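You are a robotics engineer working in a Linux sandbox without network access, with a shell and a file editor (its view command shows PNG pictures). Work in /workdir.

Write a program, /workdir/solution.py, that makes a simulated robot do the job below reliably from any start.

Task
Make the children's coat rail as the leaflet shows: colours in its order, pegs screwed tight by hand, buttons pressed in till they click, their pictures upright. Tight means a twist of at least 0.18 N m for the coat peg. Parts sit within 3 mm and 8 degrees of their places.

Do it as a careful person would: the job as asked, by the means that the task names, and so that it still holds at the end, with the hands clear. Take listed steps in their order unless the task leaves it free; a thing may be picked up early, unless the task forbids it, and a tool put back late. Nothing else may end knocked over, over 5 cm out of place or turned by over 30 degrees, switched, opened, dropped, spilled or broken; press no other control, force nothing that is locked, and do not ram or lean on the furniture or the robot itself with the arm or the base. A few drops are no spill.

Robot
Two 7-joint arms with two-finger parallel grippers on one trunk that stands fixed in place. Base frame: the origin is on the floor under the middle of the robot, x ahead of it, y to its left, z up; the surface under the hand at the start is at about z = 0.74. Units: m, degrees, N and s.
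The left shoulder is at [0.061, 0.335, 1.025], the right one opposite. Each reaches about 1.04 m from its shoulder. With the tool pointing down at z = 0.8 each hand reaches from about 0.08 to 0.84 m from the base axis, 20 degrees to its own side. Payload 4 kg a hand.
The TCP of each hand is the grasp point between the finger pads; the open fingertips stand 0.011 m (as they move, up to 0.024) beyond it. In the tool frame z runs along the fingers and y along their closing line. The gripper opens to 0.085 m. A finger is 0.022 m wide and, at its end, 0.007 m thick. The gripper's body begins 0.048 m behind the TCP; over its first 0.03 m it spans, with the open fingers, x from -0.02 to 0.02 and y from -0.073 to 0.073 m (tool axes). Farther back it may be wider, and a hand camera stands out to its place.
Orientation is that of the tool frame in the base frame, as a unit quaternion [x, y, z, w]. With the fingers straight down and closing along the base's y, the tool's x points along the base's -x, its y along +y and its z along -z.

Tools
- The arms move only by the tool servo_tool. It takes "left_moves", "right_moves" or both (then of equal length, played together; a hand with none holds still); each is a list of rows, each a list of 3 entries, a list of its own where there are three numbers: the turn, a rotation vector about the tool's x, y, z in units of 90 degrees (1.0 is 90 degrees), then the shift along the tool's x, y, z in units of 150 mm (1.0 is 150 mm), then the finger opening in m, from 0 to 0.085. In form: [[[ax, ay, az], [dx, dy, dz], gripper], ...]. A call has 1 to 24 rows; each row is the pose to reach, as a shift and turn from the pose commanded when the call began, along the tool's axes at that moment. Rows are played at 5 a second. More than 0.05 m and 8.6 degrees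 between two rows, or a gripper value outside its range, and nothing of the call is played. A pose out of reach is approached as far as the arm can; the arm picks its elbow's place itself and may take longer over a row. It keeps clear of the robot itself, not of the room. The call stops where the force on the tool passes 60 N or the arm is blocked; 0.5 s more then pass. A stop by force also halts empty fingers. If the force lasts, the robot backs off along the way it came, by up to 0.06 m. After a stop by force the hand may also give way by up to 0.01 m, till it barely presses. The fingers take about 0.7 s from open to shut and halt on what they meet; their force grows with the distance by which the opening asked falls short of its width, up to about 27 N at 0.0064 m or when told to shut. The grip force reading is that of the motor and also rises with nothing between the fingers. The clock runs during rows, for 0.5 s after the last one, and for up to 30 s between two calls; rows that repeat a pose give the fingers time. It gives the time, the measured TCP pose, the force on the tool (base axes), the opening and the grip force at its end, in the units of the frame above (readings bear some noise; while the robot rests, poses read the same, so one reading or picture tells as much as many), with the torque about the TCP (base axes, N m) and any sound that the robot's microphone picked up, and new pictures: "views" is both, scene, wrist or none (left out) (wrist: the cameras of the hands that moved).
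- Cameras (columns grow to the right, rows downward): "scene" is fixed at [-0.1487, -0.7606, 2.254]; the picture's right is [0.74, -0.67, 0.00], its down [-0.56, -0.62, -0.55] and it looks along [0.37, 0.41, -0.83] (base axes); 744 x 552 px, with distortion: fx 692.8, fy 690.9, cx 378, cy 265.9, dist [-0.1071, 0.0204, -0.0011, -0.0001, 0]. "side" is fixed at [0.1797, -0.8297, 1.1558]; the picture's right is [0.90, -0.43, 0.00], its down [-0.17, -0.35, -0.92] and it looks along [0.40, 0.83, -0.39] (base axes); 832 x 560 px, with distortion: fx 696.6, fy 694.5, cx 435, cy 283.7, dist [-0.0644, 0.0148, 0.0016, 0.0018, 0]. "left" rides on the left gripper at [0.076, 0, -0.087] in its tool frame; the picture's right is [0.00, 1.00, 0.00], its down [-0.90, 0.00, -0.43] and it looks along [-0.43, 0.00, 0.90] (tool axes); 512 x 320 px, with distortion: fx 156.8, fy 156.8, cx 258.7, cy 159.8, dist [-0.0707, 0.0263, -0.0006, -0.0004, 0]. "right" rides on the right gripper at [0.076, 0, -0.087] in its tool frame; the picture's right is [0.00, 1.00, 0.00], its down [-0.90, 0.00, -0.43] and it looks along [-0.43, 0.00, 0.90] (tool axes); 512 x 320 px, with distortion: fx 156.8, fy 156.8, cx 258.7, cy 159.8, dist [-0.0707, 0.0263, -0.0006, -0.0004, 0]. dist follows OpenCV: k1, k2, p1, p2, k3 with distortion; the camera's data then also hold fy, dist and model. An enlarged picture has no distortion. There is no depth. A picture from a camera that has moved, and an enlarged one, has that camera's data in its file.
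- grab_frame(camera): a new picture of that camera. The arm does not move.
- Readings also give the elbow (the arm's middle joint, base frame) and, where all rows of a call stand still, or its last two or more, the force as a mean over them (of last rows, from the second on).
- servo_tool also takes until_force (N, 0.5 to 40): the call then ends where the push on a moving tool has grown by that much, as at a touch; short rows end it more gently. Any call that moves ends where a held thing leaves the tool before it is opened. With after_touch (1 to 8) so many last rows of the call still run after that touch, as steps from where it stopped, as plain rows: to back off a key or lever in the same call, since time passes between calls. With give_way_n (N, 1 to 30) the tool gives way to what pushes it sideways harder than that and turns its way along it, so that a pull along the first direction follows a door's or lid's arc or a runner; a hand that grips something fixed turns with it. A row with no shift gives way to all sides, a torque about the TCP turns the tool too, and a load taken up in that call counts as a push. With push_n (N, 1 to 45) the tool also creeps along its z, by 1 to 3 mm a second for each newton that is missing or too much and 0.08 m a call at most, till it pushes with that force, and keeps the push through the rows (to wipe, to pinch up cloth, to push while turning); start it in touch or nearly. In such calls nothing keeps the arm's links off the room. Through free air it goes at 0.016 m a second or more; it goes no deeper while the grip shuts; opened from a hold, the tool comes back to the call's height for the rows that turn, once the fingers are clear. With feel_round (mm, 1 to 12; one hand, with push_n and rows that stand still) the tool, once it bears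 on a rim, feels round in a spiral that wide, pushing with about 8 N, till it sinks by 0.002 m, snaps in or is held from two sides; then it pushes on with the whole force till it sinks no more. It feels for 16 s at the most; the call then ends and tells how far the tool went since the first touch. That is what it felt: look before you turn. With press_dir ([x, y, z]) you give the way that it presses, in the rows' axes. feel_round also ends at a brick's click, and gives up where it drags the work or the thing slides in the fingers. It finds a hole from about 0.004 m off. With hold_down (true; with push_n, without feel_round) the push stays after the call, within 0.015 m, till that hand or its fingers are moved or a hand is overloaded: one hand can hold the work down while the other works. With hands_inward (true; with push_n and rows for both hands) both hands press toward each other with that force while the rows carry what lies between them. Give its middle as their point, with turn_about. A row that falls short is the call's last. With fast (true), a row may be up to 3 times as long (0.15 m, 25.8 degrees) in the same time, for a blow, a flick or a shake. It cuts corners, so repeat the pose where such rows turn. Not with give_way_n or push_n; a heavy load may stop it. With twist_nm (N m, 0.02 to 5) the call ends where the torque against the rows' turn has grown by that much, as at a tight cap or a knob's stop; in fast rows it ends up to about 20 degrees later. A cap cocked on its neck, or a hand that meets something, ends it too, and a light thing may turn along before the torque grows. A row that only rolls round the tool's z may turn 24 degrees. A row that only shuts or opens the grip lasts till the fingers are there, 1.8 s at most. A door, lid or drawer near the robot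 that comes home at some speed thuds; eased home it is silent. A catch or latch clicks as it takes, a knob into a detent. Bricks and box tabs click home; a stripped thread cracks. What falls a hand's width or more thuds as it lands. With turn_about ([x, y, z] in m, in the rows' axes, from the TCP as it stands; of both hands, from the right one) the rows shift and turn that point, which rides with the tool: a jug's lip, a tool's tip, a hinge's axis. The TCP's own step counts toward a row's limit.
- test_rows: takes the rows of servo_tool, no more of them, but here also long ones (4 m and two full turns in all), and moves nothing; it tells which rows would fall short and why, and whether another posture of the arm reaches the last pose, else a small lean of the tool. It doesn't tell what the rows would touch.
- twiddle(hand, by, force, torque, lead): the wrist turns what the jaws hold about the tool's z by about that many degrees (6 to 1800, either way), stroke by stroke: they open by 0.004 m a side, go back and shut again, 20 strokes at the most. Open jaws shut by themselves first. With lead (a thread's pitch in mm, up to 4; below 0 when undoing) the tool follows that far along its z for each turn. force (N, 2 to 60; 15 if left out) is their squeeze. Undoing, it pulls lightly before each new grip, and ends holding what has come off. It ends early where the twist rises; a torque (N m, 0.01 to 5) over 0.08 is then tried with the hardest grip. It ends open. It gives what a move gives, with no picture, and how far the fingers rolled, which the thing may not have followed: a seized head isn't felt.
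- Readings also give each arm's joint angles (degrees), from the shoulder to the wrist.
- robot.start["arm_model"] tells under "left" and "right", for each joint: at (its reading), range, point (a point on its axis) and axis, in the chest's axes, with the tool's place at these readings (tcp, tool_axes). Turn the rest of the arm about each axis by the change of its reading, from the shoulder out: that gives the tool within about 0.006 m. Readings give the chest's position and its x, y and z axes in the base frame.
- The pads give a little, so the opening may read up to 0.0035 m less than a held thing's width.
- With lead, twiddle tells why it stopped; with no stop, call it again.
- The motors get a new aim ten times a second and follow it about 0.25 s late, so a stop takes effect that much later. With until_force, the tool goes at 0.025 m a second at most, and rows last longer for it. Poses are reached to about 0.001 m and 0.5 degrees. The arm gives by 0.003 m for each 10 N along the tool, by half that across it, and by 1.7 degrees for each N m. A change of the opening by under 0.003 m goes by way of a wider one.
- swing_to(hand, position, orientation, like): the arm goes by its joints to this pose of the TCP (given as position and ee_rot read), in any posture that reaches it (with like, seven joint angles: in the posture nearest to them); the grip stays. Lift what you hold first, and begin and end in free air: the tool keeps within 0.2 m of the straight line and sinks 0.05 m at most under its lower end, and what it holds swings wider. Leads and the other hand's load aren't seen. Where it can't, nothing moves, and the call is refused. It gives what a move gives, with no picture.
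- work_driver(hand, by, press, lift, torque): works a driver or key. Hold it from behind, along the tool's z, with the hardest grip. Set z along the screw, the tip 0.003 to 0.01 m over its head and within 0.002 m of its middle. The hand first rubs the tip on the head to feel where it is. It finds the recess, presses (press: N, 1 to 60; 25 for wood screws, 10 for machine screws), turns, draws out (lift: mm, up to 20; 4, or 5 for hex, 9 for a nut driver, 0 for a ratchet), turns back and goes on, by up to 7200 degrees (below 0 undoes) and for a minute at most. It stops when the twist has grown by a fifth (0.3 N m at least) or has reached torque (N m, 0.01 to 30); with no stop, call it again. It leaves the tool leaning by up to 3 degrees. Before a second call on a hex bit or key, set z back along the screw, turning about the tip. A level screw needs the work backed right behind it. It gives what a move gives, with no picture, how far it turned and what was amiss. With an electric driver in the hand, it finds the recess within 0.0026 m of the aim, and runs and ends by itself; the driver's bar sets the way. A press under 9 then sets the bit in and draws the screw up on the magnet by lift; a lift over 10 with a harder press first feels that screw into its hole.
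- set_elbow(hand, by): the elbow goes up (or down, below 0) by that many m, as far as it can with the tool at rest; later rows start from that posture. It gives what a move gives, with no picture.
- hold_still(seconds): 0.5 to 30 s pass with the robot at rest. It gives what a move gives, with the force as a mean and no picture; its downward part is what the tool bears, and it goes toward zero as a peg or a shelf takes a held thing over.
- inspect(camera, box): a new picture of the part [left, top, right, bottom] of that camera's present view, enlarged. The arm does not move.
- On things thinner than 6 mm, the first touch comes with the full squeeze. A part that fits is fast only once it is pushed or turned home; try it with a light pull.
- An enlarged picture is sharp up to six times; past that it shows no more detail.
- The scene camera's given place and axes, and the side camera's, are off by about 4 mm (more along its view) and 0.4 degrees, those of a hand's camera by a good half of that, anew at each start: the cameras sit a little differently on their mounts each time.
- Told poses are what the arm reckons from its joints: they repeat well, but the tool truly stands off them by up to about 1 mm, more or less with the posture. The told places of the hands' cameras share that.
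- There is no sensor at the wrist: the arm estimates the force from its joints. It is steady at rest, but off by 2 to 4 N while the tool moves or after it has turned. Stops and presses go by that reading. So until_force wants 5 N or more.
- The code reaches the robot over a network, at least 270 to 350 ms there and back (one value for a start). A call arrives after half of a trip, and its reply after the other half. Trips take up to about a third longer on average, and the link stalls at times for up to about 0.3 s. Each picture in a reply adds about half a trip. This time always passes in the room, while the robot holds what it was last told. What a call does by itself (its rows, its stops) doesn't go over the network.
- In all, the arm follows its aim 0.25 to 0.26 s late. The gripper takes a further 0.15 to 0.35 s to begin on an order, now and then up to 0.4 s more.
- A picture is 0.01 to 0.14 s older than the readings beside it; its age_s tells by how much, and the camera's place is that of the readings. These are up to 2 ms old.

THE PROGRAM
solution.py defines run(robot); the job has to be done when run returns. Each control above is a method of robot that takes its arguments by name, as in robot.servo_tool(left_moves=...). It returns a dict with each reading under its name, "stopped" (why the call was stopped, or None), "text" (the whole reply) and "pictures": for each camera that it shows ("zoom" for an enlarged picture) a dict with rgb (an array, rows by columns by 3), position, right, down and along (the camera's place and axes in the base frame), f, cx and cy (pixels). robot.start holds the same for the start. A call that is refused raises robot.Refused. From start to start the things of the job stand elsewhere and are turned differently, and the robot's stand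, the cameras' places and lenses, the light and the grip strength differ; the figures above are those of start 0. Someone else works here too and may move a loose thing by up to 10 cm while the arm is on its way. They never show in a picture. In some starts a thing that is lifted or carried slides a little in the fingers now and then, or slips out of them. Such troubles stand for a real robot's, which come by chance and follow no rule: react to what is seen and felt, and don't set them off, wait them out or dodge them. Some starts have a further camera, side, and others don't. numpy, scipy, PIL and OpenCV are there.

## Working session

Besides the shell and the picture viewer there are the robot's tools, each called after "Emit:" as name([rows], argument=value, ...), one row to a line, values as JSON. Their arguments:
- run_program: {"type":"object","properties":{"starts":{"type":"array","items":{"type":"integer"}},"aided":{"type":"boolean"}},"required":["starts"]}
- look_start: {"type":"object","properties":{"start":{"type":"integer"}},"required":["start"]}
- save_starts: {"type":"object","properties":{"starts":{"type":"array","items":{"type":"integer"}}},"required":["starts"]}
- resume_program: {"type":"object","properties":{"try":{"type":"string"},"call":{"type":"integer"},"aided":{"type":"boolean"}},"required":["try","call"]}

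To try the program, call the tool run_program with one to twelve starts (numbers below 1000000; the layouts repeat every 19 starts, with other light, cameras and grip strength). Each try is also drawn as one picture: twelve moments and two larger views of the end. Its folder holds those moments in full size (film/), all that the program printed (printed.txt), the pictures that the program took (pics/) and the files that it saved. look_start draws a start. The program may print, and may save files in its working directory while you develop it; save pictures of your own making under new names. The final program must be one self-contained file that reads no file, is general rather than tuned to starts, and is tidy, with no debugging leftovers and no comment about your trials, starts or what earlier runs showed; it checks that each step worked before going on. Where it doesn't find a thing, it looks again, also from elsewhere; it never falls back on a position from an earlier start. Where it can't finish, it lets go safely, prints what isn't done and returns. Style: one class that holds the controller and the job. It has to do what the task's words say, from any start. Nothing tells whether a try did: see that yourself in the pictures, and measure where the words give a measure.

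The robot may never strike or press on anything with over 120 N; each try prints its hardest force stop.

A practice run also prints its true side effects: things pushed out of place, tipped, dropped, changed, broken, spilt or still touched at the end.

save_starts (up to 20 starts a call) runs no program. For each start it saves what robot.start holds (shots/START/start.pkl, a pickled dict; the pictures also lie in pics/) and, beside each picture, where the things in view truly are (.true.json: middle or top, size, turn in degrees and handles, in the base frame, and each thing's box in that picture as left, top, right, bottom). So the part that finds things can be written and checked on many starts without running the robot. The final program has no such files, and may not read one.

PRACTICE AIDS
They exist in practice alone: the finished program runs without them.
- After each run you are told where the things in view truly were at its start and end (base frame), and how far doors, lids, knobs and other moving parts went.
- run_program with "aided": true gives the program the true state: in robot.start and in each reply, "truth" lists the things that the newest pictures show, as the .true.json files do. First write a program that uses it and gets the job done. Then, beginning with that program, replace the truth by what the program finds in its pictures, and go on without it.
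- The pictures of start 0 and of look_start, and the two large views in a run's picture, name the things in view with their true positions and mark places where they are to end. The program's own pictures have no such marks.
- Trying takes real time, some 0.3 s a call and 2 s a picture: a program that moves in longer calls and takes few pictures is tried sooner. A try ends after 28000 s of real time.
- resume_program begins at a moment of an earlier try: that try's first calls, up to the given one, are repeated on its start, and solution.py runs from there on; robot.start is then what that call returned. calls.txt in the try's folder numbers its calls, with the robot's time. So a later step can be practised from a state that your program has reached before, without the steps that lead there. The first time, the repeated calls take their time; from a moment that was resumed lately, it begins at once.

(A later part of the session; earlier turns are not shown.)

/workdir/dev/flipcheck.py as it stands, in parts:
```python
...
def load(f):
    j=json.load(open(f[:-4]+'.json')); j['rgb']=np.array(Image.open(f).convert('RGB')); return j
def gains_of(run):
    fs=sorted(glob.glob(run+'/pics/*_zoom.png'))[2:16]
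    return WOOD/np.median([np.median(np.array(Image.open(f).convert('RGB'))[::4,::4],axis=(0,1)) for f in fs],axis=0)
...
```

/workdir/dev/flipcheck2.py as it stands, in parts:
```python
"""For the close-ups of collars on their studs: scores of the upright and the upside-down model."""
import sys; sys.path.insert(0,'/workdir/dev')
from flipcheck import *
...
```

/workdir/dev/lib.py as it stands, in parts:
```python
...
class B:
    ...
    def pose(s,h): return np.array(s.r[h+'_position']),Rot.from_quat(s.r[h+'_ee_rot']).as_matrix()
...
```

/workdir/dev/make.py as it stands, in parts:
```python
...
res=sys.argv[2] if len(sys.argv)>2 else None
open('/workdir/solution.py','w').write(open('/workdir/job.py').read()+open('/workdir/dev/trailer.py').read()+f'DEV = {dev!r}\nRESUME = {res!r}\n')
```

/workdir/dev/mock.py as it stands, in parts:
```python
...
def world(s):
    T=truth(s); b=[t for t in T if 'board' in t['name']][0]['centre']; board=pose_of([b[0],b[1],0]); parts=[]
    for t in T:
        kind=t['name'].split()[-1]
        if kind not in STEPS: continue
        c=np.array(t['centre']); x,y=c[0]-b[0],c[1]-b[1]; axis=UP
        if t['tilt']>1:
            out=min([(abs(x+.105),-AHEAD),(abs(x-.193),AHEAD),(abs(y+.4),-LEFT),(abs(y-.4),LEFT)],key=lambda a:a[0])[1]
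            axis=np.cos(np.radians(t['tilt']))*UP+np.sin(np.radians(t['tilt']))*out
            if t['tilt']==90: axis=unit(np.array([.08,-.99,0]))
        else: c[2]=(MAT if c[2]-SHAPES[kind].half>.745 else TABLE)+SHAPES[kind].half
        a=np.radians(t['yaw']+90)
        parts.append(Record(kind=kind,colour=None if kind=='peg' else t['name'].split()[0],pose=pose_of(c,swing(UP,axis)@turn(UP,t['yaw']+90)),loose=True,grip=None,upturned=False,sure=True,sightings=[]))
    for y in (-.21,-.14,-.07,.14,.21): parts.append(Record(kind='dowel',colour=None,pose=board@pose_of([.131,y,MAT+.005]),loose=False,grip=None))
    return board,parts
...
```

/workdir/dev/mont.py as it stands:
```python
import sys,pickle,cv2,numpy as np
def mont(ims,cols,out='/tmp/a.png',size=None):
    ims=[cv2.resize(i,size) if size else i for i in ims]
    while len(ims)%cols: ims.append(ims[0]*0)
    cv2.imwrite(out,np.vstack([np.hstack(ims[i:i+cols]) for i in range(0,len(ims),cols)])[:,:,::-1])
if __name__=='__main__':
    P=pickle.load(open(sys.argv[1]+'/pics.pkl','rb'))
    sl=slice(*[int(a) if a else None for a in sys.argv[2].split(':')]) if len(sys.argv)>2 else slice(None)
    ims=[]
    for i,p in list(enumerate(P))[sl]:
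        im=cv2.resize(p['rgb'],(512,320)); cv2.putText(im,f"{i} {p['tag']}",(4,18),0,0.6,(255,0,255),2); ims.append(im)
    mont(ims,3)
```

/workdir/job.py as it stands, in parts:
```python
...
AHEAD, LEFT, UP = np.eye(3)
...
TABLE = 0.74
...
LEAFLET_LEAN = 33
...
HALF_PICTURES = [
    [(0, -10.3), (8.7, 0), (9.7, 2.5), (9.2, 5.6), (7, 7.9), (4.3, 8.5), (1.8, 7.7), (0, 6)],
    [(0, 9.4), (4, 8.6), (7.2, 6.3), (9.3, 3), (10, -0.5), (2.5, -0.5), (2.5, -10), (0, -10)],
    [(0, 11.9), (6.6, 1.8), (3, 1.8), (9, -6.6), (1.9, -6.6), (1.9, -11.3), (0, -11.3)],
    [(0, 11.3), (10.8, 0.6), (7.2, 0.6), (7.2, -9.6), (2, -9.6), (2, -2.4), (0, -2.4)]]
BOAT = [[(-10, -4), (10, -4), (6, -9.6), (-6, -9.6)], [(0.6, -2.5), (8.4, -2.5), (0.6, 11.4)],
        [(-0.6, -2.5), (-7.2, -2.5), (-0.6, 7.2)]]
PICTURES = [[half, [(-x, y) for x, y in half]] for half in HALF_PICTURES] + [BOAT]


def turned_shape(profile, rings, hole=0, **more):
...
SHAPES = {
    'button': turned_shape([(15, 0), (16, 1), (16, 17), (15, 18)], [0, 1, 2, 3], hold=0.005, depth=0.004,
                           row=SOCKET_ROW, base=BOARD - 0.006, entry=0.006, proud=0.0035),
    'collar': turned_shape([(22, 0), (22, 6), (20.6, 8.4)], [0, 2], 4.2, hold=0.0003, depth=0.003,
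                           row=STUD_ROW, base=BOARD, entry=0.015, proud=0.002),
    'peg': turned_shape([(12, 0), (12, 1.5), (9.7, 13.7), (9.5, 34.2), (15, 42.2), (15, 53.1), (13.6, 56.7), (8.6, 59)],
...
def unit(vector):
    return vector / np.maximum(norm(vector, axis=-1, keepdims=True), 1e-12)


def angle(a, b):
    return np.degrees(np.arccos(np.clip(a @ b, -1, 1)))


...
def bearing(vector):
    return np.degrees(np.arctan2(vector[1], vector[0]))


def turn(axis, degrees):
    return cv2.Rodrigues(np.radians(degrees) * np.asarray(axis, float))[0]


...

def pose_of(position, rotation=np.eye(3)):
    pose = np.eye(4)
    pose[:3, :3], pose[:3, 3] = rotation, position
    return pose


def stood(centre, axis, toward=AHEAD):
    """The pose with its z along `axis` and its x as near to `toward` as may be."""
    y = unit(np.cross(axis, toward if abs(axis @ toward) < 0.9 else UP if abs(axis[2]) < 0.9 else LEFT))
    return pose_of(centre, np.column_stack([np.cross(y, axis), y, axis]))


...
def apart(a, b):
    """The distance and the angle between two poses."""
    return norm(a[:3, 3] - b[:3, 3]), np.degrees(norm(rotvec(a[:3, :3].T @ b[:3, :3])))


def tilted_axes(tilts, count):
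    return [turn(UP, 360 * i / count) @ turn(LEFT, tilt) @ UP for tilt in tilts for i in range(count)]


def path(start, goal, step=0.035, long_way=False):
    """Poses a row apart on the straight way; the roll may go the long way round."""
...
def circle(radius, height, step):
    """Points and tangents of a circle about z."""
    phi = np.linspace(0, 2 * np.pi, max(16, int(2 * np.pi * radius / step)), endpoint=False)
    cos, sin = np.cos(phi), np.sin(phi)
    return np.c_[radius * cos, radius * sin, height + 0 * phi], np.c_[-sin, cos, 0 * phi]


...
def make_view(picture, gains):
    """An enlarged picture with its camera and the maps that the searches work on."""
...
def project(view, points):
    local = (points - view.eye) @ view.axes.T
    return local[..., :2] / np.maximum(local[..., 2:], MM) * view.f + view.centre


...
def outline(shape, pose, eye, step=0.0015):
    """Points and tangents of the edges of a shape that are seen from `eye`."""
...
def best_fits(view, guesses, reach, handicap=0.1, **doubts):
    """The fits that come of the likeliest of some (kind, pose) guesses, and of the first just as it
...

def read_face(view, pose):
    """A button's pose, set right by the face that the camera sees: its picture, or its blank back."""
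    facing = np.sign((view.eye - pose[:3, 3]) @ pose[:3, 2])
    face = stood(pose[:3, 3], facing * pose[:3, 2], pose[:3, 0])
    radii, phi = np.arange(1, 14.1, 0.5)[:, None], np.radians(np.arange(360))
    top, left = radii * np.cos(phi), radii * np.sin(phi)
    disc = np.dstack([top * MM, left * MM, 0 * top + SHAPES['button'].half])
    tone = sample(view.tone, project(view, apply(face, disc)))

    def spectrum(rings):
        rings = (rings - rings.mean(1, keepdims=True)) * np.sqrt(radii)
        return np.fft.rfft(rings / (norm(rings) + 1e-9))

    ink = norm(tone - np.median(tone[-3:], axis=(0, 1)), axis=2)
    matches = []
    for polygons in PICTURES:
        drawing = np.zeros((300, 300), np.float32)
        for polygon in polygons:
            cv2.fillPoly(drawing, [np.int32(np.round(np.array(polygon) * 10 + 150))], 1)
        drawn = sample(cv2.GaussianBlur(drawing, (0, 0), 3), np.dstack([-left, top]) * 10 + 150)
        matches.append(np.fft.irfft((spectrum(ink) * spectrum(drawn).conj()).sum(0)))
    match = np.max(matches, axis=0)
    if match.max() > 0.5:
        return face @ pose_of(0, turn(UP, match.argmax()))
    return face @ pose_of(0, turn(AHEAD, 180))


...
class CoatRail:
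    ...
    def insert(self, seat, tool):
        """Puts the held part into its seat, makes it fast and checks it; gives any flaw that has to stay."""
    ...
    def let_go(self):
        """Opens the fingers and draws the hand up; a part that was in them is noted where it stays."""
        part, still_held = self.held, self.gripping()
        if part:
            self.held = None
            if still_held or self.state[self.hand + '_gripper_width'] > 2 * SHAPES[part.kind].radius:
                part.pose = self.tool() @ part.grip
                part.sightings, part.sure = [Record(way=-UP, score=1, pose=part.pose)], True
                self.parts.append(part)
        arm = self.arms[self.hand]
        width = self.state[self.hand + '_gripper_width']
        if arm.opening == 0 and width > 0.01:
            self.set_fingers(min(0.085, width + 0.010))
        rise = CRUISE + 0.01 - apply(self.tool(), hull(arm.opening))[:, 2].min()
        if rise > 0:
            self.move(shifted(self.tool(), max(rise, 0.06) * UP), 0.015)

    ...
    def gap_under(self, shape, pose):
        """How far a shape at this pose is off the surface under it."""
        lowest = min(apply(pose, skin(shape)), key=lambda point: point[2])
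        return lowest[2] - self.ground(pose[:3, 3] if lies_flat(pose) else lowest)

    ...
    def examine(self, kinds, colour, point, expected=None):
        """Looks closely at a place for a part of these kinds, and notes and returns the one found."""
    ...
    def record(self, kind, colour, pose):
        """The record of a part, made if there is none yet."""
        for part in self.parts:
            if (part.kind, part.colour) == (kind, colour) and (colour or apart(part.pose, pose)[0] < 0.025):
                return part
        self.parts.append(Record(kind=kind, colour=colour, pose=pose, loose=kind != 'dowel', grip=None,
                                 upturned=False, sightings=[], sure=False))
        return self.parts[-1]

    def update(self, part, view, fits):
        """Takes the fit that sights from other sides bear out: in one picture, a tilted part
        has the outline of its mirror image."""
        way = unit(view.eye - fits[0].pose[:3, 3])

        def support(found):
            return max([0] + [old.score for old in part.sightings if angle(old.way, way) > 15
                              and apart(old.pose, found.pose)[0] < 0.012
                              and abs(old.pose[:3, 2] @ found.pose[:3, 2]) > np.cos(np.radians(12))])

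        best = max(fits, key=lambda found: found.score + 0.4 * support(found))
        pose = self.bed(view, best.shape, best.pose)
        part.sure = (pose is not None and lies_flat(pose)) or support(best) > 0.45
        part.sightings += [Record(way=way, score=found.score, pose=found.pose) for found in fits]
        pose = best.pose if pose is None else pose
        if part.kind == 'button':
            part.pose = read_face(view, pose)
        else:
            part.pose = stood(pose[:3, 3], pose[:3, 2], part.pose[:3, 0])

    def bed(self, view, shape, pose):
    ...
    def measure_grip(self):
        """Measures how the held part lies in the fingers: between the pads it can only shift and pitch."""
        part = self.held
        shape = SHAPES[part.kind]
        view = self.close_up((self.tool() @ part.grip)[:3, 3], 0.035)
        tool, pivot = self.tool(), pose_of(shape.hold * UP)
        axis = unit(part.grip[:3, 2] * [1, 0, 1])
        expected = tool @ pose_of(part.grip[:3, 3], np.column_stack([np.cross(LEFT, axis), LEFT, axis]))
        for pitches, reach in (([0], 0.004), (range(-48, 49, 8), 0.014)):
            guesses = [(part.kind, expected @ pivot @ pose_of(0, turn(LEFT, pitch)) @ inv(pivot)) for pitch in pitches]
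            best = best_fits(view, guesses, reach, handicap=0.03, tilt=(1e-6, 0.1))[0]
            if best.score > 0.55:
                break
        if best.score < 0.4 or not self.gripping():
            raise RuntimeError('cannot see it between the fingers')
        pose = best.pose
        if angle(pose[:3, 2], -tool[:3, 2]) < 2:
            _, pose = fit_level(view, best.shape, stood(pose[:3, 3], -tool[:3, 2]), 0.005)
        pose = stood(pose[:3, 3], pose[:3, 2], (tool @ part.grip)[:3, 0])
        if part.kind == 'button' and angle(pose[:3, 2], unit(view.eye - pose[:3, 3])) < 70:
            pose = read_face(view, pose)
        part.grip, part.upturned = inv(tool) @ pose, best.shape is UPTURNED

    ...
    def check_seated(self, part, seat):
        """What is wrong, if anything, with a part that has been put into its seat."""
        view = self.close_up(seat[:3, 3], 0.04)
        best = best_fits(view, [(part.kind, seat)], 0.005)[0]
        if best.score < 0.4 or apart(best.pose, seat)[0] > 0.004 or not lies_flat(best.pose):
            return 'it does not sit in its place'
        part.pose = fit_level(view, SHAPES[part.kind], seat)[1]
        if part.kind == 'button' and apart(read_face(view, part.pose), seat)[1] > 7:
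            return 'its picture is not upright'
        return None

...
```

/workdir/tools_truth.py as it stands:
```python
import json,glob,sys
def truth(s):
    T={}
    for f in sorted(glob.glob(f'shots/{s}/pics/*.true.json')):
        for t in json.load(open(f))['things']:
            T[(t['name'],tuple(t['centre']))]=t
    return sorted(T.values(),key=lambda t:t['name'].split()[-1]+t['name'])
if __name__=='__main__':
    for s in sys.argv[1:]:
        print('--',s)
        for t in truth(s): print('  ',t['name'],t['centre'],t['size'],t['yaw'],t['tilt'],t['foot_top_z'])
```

```bash
cd /workdir; cat > dev/s62.py <<'EOF'
"""Replays the looks at the leaning red button of runs/020_start62 through examine()."""
import sys; sys.path.insert(0,'/workdir/dev')
from flipcheck import *
import job
np.set_printoptions(suppress=True,precision=2,linewidth=200)
run='runs/020_start62'; g=gains_of(run)
true=np.array([0.599,0.222,0.784])
class J(CoatRail):
    def __init__(s):
        s.parts=[]; s.board=pose_of([0.613,0.035,0])
        s.layout=Record(mat=np.array([[-.105,.193],[-.399,.399]]),table=[-.595,.633],leaflet_ends=[-.23,.2],leaflet=s.board@pose_of([.225,0,TABLE],turn(LEFT,LEAFLET_LEAN)))
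    def close_up(s,p,h): return s.v
j=J(); part=None; tiles=[]
_bf=job.best_fits; allf=[]
def bf(*a,**k):
    r=_bf(*a,**k); allf.extend(r); return r
job.best_fits=bf
files=[f for f in sorted(glob.glob(run+'/pics/*_zoom.png')) if int(os.path.basename(f).split('_')[0])>=185]
n=0
for f in files:
    p=load(f); v=Record(eye=np.array(p['position']),axes=np.array([p['right'],p['down'],p['along']]),f=p['f'],centre=np.array([p['cx'],p['cy']]),size=np.array(p['rgb'].shape[1::-1]))
    hh=v.size[1]/2/v.f*((true-v.eye)@v.axes[2])
    if not(0.04<hh<0.06) or norm(project(v,true)-v.size/2)>130: continue
    j.v=make_view(p,g); allf.clear()
    r=j.examine(('button','collar') if part is None else ('button',),'red',true if part is None else part.pose[:3,3],part)
    part=r or part
    top=[]
    for x in sorted(allf,key=lambda x:-x.score):
        if all(abs(x.pose[:3,2]@y.pose[:3,2])<0.99 for y in top): top.append(x)
    print(os.path.basename(f)[:3],'way',unit(v.eye-true),'->',None if r is None else (part.pose[:3,3]*1000,part.pose[:3,2],round(bearing(part.pose[:3,0])),part.sure),'gap %.1f'%(1000*j.gap_under(SHAPES['button'],part.pose)),' | ',[(round(x.score,2),x.pose[:3,2]) for x in top[:2]])
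    im=p['rgb'][...,::-1].copy()
    for q in project(j.v,outline(SHAPES['button'],part.pose,j.v.eye)[0]): cv2.circle(im,(int(round(q[0])),int(round(q[1]))),1,(0,255,0),-1)
    im=cv2.resize(im,(480,300)); cv2.putText(im,os.path.basename(f)[:3],(4,18),0,0.6,(255,255,0),2); tiles.append(im)
    n+=1
    if n>=int(sys.argv[1]): break
while len(tiles)%4: tiles.append(np.zeros_like(tiles[0]))
cv2.imwrite('dev/s62_fit.png',np.vstack([np.hstack(tiles[i:i+4]) for i in range(0,len(tiles),4)][:5]))
EOF
python3 dev/s62.py 30 | sed 's/array//g; s/np.float64//g; s/np.True_/T/; s/np.False_/F/'
```

```text
185 way [-0.2  -0.09  0.98] -> (([596.85, 222.02, 783.86]), ([-0.81, -0.33, -0.49]), -42, False) gap -0.0  |  [((0.74), ([0.8 , 0.33, 0.49])), ((0.3), ([0.28, 0.08, 0.96]))]
190 way [-0.52 -0.41  0.75] -> (([596.39, 221.94, 783.87]), ([0.8 , 0.33, 0.49]), -42, T) gap 0.0  |  [((0.78), ([0.81, 0.34, 0.48])), ((0.39), ([-0.41,  0.91, -0.01]))]
199 way [-0.02  0.44  0.9 ] -> (([597.42, 223.69, 783.86]), ([-0.82, -0.32, -0.48]), -43, T) gap -0.0  |  [((0.84), ([0.8 , 0.33, 0.5 ])), ((0.55), ([-0.83,  0.16,  0.53]))]
209 way [-0.42 -0.17  0.89] -> (([596.04, 222.63, 783.87]), ([-0.81, -0.34, -0.49]), -42, T) gap -0.0  |  [((0.74), ([-0.8 , -0.34, -0.49])), ((0.32), ([0.34, 0.12, 0.93]))]
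211 way [-0.57 -0.24  0.79] -> (([596.51, 222.19, 783.87]), ([0.8 , 0.33, 0.5 ]), -42, T) gap 0.0  |  [((0.72), ([-0.8 , -0.33, -0.49])), ((0.36), ([0.12, 0.06, 0.99]))]
216 way [-0.04 -0.02  1.  ] -> (([596.95, 222.35, 783.86]), ([-0.81, -0.33, -0.48]), -42, T) gap -0.0  |  [((0.79), ([0.8 , 0.33, 0.49])), ((0.48), ([-0.8 , -0.33,  0.5 ]))]
221 way [-0.04 -0.02  1.  ] -> (([596.95, 222.33, 783.86]), ([-0.81, -0.33, -0.48]), -42, T) gap -0.0  |  [((0.79), ([-0.8 , -0.33, -0.49])), ((0.48), ([-0.79, -0.35,  0.5 ]))]
224 way [-0.43 -0.17  0.89] -> (([596.41, 221.77, 783.86]), ([-0.8 , -0.34, -0.49]), -42, T) gap -0.0  |  [((0.74), ([-0.8 , -0.34, -0.49])), ((0.31), ([0.33, 0.09, 0.94]))]
226 way [-0.58 -0.25  0.78] -> (([596.57, 222.17, 783.87]), ([0.8 , 0.34, 0.49]), -41, T) gap 0.0  |  [((0.75), ([-0.8 , -0.34, -0.49])), ((0.38), ([ 0.  , -0.93,  0.36]))]
230 way [-0.04 -0.02  1.  ] -> (([596.78, 222.27, 783.86]), ([-0.81, -0.33, -0.48]), -42, T) gap -0.0  |  [((0.8), ([0.8 , 0.33, 0.49])), ((0.48), ([-0.79, -0.34,  0.51]))]
235 way [-0.04 -0.02  1.  ] -> (([596.81, 222.24, 783.86]), ([-0.81, -0.33, -0.48]), -42, T) gap -0.0  |  [((0.79), ([-0.8 , -0.33, -0.49])), ((0.48), ([-0.79, -0.34,  0.51]))]
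240 way [-0.42 -0.18  0.89] -> (([596.69, 221.55, 783.87]), ([-0.8 , -0.34, -0.49]), -42, T) gap -0.0  |  [((0.73), ([-0.8 , -0.34, -0.49])), ((0.31), ([0.35, 0.1 , 0.93]))]
242 way [-0.57 -0.24  0.79] -> (([596.08, 222.35, 783.87]), ([0.8 , 0.33, 0.49]), -41, T) gap 0.0  |  [((0.75), ([-0.8 , -0.33, -0.49])), ((0.35), ([0.12, 0.1 , 0.99]))]
251 way [-0.02  0.44  0.9 ] -> (([597.27, 223.49, 783.86]), ([-0.82, -0.32, -0.48]), -43, T) gap -0.0  |  [((0.83), ([0.8 , 0.33, 0.5 ])), ((0.54), ([-0.83,  0.14,  0.53]))]
257 way [-0.43 -0.17  0.89] -> (([595.97, 222.42, 783.86]), ([-0.8 , -0.34, -0.49]), -42, T) gap -0.0  |  [((0.74), ([-0.8 , -0.34, -0.49])), ((0.34), ([-0.38, -0.24,  0.9 ]))]
259 way [-0.57 -0.24  0.78] -> (([596.24, 222.43, 783.86]), ([0.8 , 0.33, 0.5 ]), -41, T) gap 0.0  |  [((0.74), ([-0.8 , -0.33, -0.49])), ((0.34), ([0.12, 0.07, 0.99]))]
263 way [-0.04 -0.02  1.  ] -> (([596.72, 222.22, 783.86]), ([-0.81, -0.33, -0.48]), -42, T) gap -0.0  |  [((0.77), ([0.8 , 0.33, 0.49])), ((0.48), ([-0.8 , -0.34,  0.5 ]))]
269 way [-0.04 -0.02  1.  ] -> (([596.73, 222.21, 783.87]), ([-0.81, -0.33, -0.48]), -42, T) gap -0.0  |  [((0.78), ([0.8 , 0.33, 0.49])), ((0.47), ([-0.79, -0.34,  0.51]))]
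274 way [-0.43 -0.18  0.89] -> (([596.61, 221.58, 783.86]), ([-0.8 , -0.34, -0.49]), -42, T) gap -0.0  |  [((0.74), ([-0.8 , -0.34, -0.49])), ((0.33), ([0.35, 0.1 , 0.93]))]
276 way [-0.57 -0.24  0.78] -> (([596.  , 222.52, 783.87]), ([0.8 , 0.33, 0.49]), -42, T) gap 0.0  |  [((0.73), ([-0.81, -0.33, -0.49])), ((0.34), ([0.12, 0.08, 0.99]))]
285 way [-0.02  0.43  0.9 ] -> (([597.07, 223.3 , 783.86]), ([-0.82, -0.32, -0.48]), -43, T) gap -0.0  |  [((0.84), ([0.8 , 0.33, 0.5 ])), ((0.55), ([-0.83,  0.15,  0.54]))]
293 way [-0.42 -0.18  0.89] -> (([596.5 , 221.36, 783.87]), ([-0.8 , -0.34, -0.49]), -42, T) gap -0.0  |  [((0.76), ([-0.8 , -0.34, -0.49])), ((0.33), ([-0.49, -0.13,  0.86]))]
295 way [-0.57 -0.24  0.78] -> (([596.45, 222.47, 783.87]), ([0.8 , 0.33, 0.49]), -41, T) gap 0.0  |  [((0.74), ([-0.8 , -0.33, -0.49])), ((0.36), ([-0.36, -0.06,  0.93]))]
299 way [-0.04 -0.02  1.  ] -> (([596.88, 222.49, 783.86]), ([-0.81, -0.33, -0.48]), -42, T) gap -0.0  |  [((0.76), ([0.8 , 0.33, 0.49])), ((0.48), ([-0.8 , -0.35,  0.48]))]
303 way [-0.04 -0.02  1.  ] -> (([596.86, 222.52, 783.86]), ([-0.81, -0.33, -0.48]), -42, T) gap -0.0  |  [((0.8), ([0.8 , 0.33, 0.49])), ((0.46), ([-0.79, -0.34,  0.51]))]
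306 way [-0.42 -0.18  0.89] -> (([596.66, 221.68, 783.87]), ([-0.8 , -0.34, -0.49]), -42, T) gap -0.0  |  [((0.74), ([0.8 , 0.34, 0.49])), ((0.32), ([-0.03, -0.08,  1.  ]))]
309 way [-0.57 -0.24  0.78] -> (([596.29, 222.66, 783.87]), ([0.8 , 0.34, 0.5 ]), -41, T) gap 0.0  |  [((0.75), ([-0.8 , -0.34, -0.49])), ((0.36), ([ 0.  , -0.91,  0.41]))]
318 way [-0.02  0.43  0.9 ] -> (([597.33, 223.55, 783.86]), ([-0.82, -0.32, -0.48]), -43, T) gap -0.0  |  [((0.84), ([0.8 , 0.33, 0.5 ])), ((0.54), ([-0.83,  0.15,  0.54]))]
325 way [-0.42 -0.18  0.89] -> (([596.34, 221.87, 783.87]), ([-0.81, -0.34, -0.49]), -42, T) gap -0.0  |  [((0.75), ([0.8 , 0.34, 0.49])), ((0.32), ([ 0.14, -0.85,  0.51]))]
327 way [-0.57 -0.24  0.79] -> (([596.02, 222.29, 783.87]), ([0.8 , 0.34, 0.49]), -41, T) gap 0.0  |  [((0.74), ([-0.8 , -0.34, -0.49])), ((0.34), ([0.08, 0.06, 1.  ]))]
```

```bash
cd /workdir; cat dev/scen2.py; echo ------; cat dev/scen3.py; echo ------; cat dev/rec.py; cat dev/lg.sh; echo; grep -h -o "^[a-z]* place, .*" runs/01[3-8]_*/printed.txt runs/020_*/printed.txt | sed 's/^[a-z]* place, //' | sort | uniq -c | sort -rn
```

```text
job.get_ready()
G = globals(); true_face = G['read_face']
def false_face(view, pose, true_face=true_face):
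    return true_face(view, pose) @ pose_of(0, turn(AHEAD, 180))
part = job.choose('button', 2); part.pose = part.pose @ pose_of(0, turn(AHEAD, 180))
G['read_face'] = false_face
for i in range(4):
    try:
        job.take(part, job.seat('button', 2)); job.set_down()
    except RuntimeError as e:
        _log('SCEN', e); job.recover(); part = job.choose('button', 2)
    if part.pose[2, 2] > 0.9: break
G['read_face'] = true_face
_log('FLIPPED', part)
job.forget(part); job.persist('button', 2); job.persist('collar', 2)
keep = {}
def screw(job=job, keep=keep):
    r = CoatRail.screw(job)
    for by, torque in ((40, 0.2), (-40, 0.18), (40, 0.25)):
        job.picture(MIDDLE); _log('PEG', str([(t['centre'], t['yaw']) for t in job.state.get('truth', []) if 'coat peg' in t['name'] and t['centre'][2] > 0.8]))
        job.call('twiddle', hand=job.hand, by=by, force=15, torque=torque, lead=THREAD * np.sign(by))
    job.picture(MIDDLE); _log('PEG', str([(t['centre'], t['yaw']) for t in job.state.get('truth', []) if 'coat peg' in t['name'] and t['centre'][2] > 0.8]))
    return r
job.screw = screw
job.persist('peg', 2)
job.finish()
------
job.get_ready()
for slot in (0, 4):
    try:
        seat = job.seat('collar', slot)
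        for _ in range(4):
            try:
                part = job.choose('collar', slot)
                job.take(part, seat)
            except RuntimeError as e:
                print('take:', e); job.recover(); continue
            if job.lies_straight(part, part.grip): break
            job.set_down()
        job.turn_over(); print('flipped on purpose', part.colour, job.hand, part.upturned, (part.grip[:3, 3] * 1000).round(1), round(angle(part.grip[:3, 2], -UP), 1))
        job.set_down()
        if slot == 0: job.forget(part)
    except RuntimeError as e:
        print('test:', e); job.recover()
    job.persist('collar', slot)
job.finish()
------
import pickle,cv2,numpy as np,sys
sys.path.insert(0,'/workdir'); sys.path.insert(0,'/workdir/dev')
from mont import mont
np.set_printoptions(suppress=True,precision=4,linewidth=200)
def load(run):
    f=open(f'/workdir/runs/{run}/rec.pkl','rb'); start=pickle.load(f); calls=[None]
    while True:
        try: calls.append(pickle.load(f))
        except Exception: break
    return start,calls
def pic(calls,n):
    p=dict(list(calls[n][2]['pictures'].values())[0]); p['rgb']=cv2.imdecode(p['rgb'],-1); return p
def reply(calls,n):
    r=dict(calls[n][2]); r['pictures']={c:dict(p,rgb=cv2.imdecode(p['rgb'],-1)) for c,p in r['pictures'].items()}; return r
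def show(calls,ns,cols=3,size=(512,320)):
    ims=[]
    for n in ns:
        im=cv2.resize(pic(calls,n)['rgb'],size); cv2.putText(im,str(n),(4,18),0,0.6,(255,0,255),2); ims.append(im)
    mont(ims,cols)
if __name__=='__main__':
    s,c=load(sys.argv[1]); show(c,[int(a) for a in sys.argv[2:]])
def ctl(run,n):
    """controller state as of the last checkpoint at or before call n"""
    import glob,re,job
    ks=sorted(int(re.findall(r'ck_(\d+)',f)[0]) for f in glob.glob(f'/workdir/runs/{run}/ck_*.pkl'))
    k=max([k for k in ks if k<=n] or [ks[0]])
    j=job.CoatRail.__new__(job.CoatRail); vars(j).update(pickle.load(open(f'/workdir/runs/{run}/ck_{k}.pkl','rb'))); return j
def at(run,calls,start,n):
    """(controller, view) at picture call n"""
    import job
    j=ctl(run,n); j.state=dict(start)
    for m in range(1,n+1): j.state.update({k:v for k,v in calls[m][2].items() if k!='pictures'})
    j.hand=calls[n][1]['camera']; p=pic(calls,n); arm=j.arms[j.hand]; arm.gains=gains(run,calls,j.hand); v=job.make_view(p,arm.gains)
    arm.misreading=(j.told_pose(j.hand)-job.pose_of(v.eye,v.axes.T)@np.linalg.inv(job.CAMERA))[:3,3]; v.eye+=arm.offset
    v=job.corrected(v,arm.camera_fix); v.rgb=p['rgb']; return j,v
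def draw(v,items,text='',k=1.5):
    import job
    im=cv2.resize(v.rgb,None,fx=k,fy=k,interpolation=cv2.INTER_CUBIC)
    for (kind,pose),col in zip(items,[(255,0,0),(0,255,0),(255,255,0),(0,255,255)]):
        for p in (job.project(v,job.outline(job.SHAPES[kind],pose,v.eye,.001)[0])+.5)*k-.5: cv2.circle(im,(int(round(p[0])),int(round(p[1]))),0,col,1)
    cv2.putText(im,text,(4,18),0,0.55,(255,0,255),2); return im

_G={}
def gains(run,c,cam):
    import job
    if (run,cam) not in _G:
        ns=[n for n in range(5,min(len(c),90)) if c[n][0]=='inspect' and c[n][1]['camera']==cam and c[n][1]['box']!=job.MIDDLE][:12]
        _G[run,cam]=job.WOOD/np.median([np.median(pic(c,n)['rgb'],(0,1)) for n in ns],0)
    return _G[run,cam]
#!/bin/bash
# dev/lg.sh RUN FROM TO : compact log between two call numbers
grep -v '  fit \|examine_dowel\|^      \[\| search \| study ' /workdir/runs/$1/log.txt | awk -v a=${2:-0} -v b=${3:-99999} '$1>=a && $1<=b' | sed -E 's/ +/ /g; s/z\[ ?-?0\. -?0\. 1\. ?\]/U/g; s/z\[ ?-?0\. -?0\. -1\. ?\]/D/g; s/ cpu0\.[0-9]//; s/\[[a-zA-Z]+ [a-z]+ <[^>]*>\??\] (->|\{|<)/. \1/; s/es on the row.s line, as far along as the tool got/touch/' | cut -c1-${W:-210}

     15 button: it is not where it was
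      9 collar: it has slipped out of the fingers
      9 button: found no way to grasp it
      8 button: it has slipped out of the fingers
      7 collar: it is not where it was
      4 peg: it is not where it was
      3 peg: test flaw
      3 peg: servo_tool was refused: row 1 steps farther than a row can; nothing moved
      3 peg: it has shifted in the fingers
      3 collar: servo_tool was refused: row 1 steps farther than a row can; nothing moved
      3 button: servo_tool was refused: row 1 steps farther than a row can; nothing moved
      2 collar: the fingers did not close on it
      1 peg: it has slipped out of the fingers
      1 collar: it has shifted in the fingers
      1 collar: it does not go in
```

```bash
cd /workdir
python3 - <<'EOF'
s=open('/workdir/job.py').read()
def rep(a,b):
    global s
    assert s.count(a)==1,(s.count(a),a); s=s.replace(a,b)
rep('''    """A button's pose, set right by the face that the camera sees: its picture, or its blank back."""
    facing = np.sign((view.eye - pose[:3, 3]) @ pose[:3, 2])
    face = stood(pose[:3, 3], facing * pose[:3, 2], pose[:3, 0])
''','''    """A button's pose, set right by the face that the camera sees, and how certain that is (0 to 1).
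    A face that shows no picture is the blank back, but the more aslant it is seen the less this tells."""
    facing = unit(view.eye - pose[:3, 3]) @ pose[:3, 2]
    if abs(facing) < EDGE_ON:
        return pose, 0
    face = stood(pose[:3, 3], np.sign(facing) * pose[:3, 2], pose[:3, 0])
''')
rep('''        return face @ pose_of(0, turn(UP, match.argmax()))
    return face @ pose_of(0, turn(AHEAD, 180))
''','''        return face @ pose_of(0, turn(UP, match.argmax())), 1
    return face @ pose_of(0, turn(AHEAD, 180)), abs(facing)
''')
rep('''PICTURES = [[half, [(-x, y) for x, y in half]] for half in HALF_PICTURES] + [BOAT]
''','''PICTURES = [[half, [(-x, y) for x, y in half]] for half in HALF_PICTURES] + [BOAT]
EDGE_ON = 0.34                  # a face that is foreshortened to less than this cannot be read
''')
rep('''                part.sightings, part.sure = [Record(way=-UP, score=1, pose=part.pose)], True
''','''                part.sightings, part.sure, part.face_seen = [Record(way=-UP, score=1, pose=part.pose)], True, 0
''')
rep('''upturned=False, sightings=[], sure=False))''','''upturned=False, sightings=[], sure=False, face_seen=0))''')
rep('''        if part.kind == 'button':
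            part.pose = read_face(view, pose)
        else:
            part.pose = stood(pose[:3, 3], pose[:3, 2], part.pose[:3, 0])
''','''        # A button's outline is the same either way up; only a better sight of a face may turn it round.
        reverse = part.kind == 'button' and pose[:3, 2] @ part.pose[:3, 2] < 0
        part.pose = stood(pose[:3, 3], -pose[:3, 2] if reverse else pose[:3, 2], part.pose[:3, 0])
        if part.kind == 'button':
            pose, certainty = read_face(view, part.pose)
            if certainty >= part.face_seen:
                part.pose, part.face_seen = pose, certainty
''')
rep('''        if part.kind == 'button' and angle(pose[:3, 2], unit(view.eye - pose[:3, 3])) < 70:
            pose = read_face(view, pose)
''','''        if part.kind == 'button':
            pose, _ = read_face(view, pose)
''')
rep('''apart(read_face(view, part.pose), seat)[1] > 7''','''apart(read_face(view, part.pose)[0], seat)[1] > 7''')
open('/workdir/job.py','w').write(s)
EOF
sed -i 's/upturned=False,sure=True,sightings=\[\]/upturned=False,sure=True,face_seen=0,sightings=[]/' dev/mock.py
python3 dev/s62.py 12 | sed 's/array//g; s/np.float64//g; s/np.True_/T/; s/np.False_/F/' | cut -c1-120
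cat > dev/faces.py <<'EOF'
"""Picture-match against slant for all button close-ups of some runs."""
import sys; sys.path.insert(0,'/workdir/dev')
from flipcheck import *
import job, inspect
src=inspect.getsource(job.read_face).replace("if abs(facing) < EDGE_ON:","if False:").replace("    if match.max() > 0.5:","    return match.max(), facing\n    if 0:")
exec(src.replace('def read_face','def face_match'))
tiles=[]
for arg in sys.argv[1:]:
    run,col,a,b=arg.split(':'); run='runs/'+run; g=gains_of(run)
    for f in sorted(glob.glob(run+'/pics/*_zoom.png')):
        n=int(os.path.basename(f).split('_')[0])
        if not int(a)<=n<=int(b): continue
        p=load(f)
        if p['f']<380: continue
        v=make_view(p,g); m=v.colours[col]; h,w=m.shape
        ys,xs=np.nonzero(m[h//5:4*h//5,w//3:2*w//3])
        if len(xs)<1500: continue
        px=np.array([xs.mean()+w//3,ys.mean()+h//5]); ray=unit(np.r_[(px-v.centre)/v.f,1]@v.axes)
        d=0.032*v.f/(np.ptp(xs)+1); c=v.eye+ray*d
        fits=best_fits(v,[('button',stood(c,ax)) for ax in [UP]+tilted_axes((27,60,90),12)],0.01,rise=0.02)
        if fits[0].score<0.6: continue
        mt,fc=face_match(v,fits[0].pose); sl=np.degrees(np.arccos(abs(fc)))
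        im=p['rgb'][...,::-1]; x=int(np.clip(px[0]-h//2,0,w-h)); im=cv2.resize(im[:,x:x+h],(200,200)); cv2.putText(im,f'{n} s{sl:.0f} m{mt:.2f}',(4,18),0,0.55,(255,255,0),2); tiles.append((sl,im))
tiles=[t for _,t in sorted(tiles,key=lambda t:t[0])]
while len(tiles)%9: tiles.append(np.zeros_like(tiles[0]))
cv2.imwrite('dev/faces.png',np.vstack([np.hstack(tiles[i:i+9]) for i in range(0,len(tiles),9)]))
EOF
python3 dev/faces.py 020_start57:purple:0:345 016_start23:green:140:330 016_start30:green:140:330 020_start62:red:184:226 020_start69:red:140:230
```

```text
185 way [-0.2  -0.09  0.98] -> (([596.85, 222.02, 783.86]), ([0.81, 0.33, 0.49]), -42, False) gap -0.0  |  [((0.74), ([0
190 way [-0.52 -0.41  0.75] -> (([596.39, 221.94, 783.87]), ([0.8 , 0.33, 0.49]), -42, T) gap 0.0  |  [((0.78), ([0.81, 
199 way [-0.02  0.44  0.9 ] -> (([597.42, 223.69, 783.86]), ([-0.82, -0.32, -0.48]), -43, T) gap -0.0  |  [((0.84), ([0.
209 way [-0.42 -0.17  0.89] -> (([596.04, 222.63, 783.87]), ([-0.81, -0.34, -0.49]), -42, T) gap -0.0  |  [((0.74), ([0.
211 way [-0.57 -0.24  0.79] -> (([596.61, 221.97, 783.87]), ([-0.8 , -0.33, -0.5 ]), -41, T) gap 0.0  |  [((0.72), ([-0.
216 way [-0.04 -0.02  1.  ] -> (([596.95, 222.35, 783.86]), ([-0.81, -0.33, -0.48]), -42, T) gap -0.0  |  [((0.79), ([-0
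221 way [-0.04 -0.02  1.  ] -> (([596.95, 222.33, 783.86]), ([-0.81, -0.33, -0.48]), -42, T) gap -0.0  |  [((0.79), ([-0
224 way [-0.43 -0.17  0.89] -> (([596.23, 222.19, 783.86]), ([-0.8 , -0.34, -0.49]), -42, T) gap -0.0  |  [((0.74), ([-0
226 way [-0.58 -0.25  0.78] -> (([596.57, 222.17, 783.87]), ([-0.8 , -0.34, -0.49]), -41, T) gap 0.0  |  [((0.75), ([-0.
230 way [-0.04 -0.02  1.  ] -> (([596.78, 222.27, 783.86]), ([-0.81, -0.33, -0.48]), -42, T) gap -0.0  |  [((0.8), ([-0.
235 way [-0.04 -0.02  1.  ] -> (([596.81, 222.24, 783.86]), ([-0.81, -0.33, -0.48]), -42, T) gap -0.0  |  [((0.79), ([-0
240 way [-0.42 -0.18  0.89] -> (([596.68, 221.56, 783.87]), ([-0.8 , -0.34, -0.49]), -42, T) gap -0.0  |  [((0.73), ([-0
```

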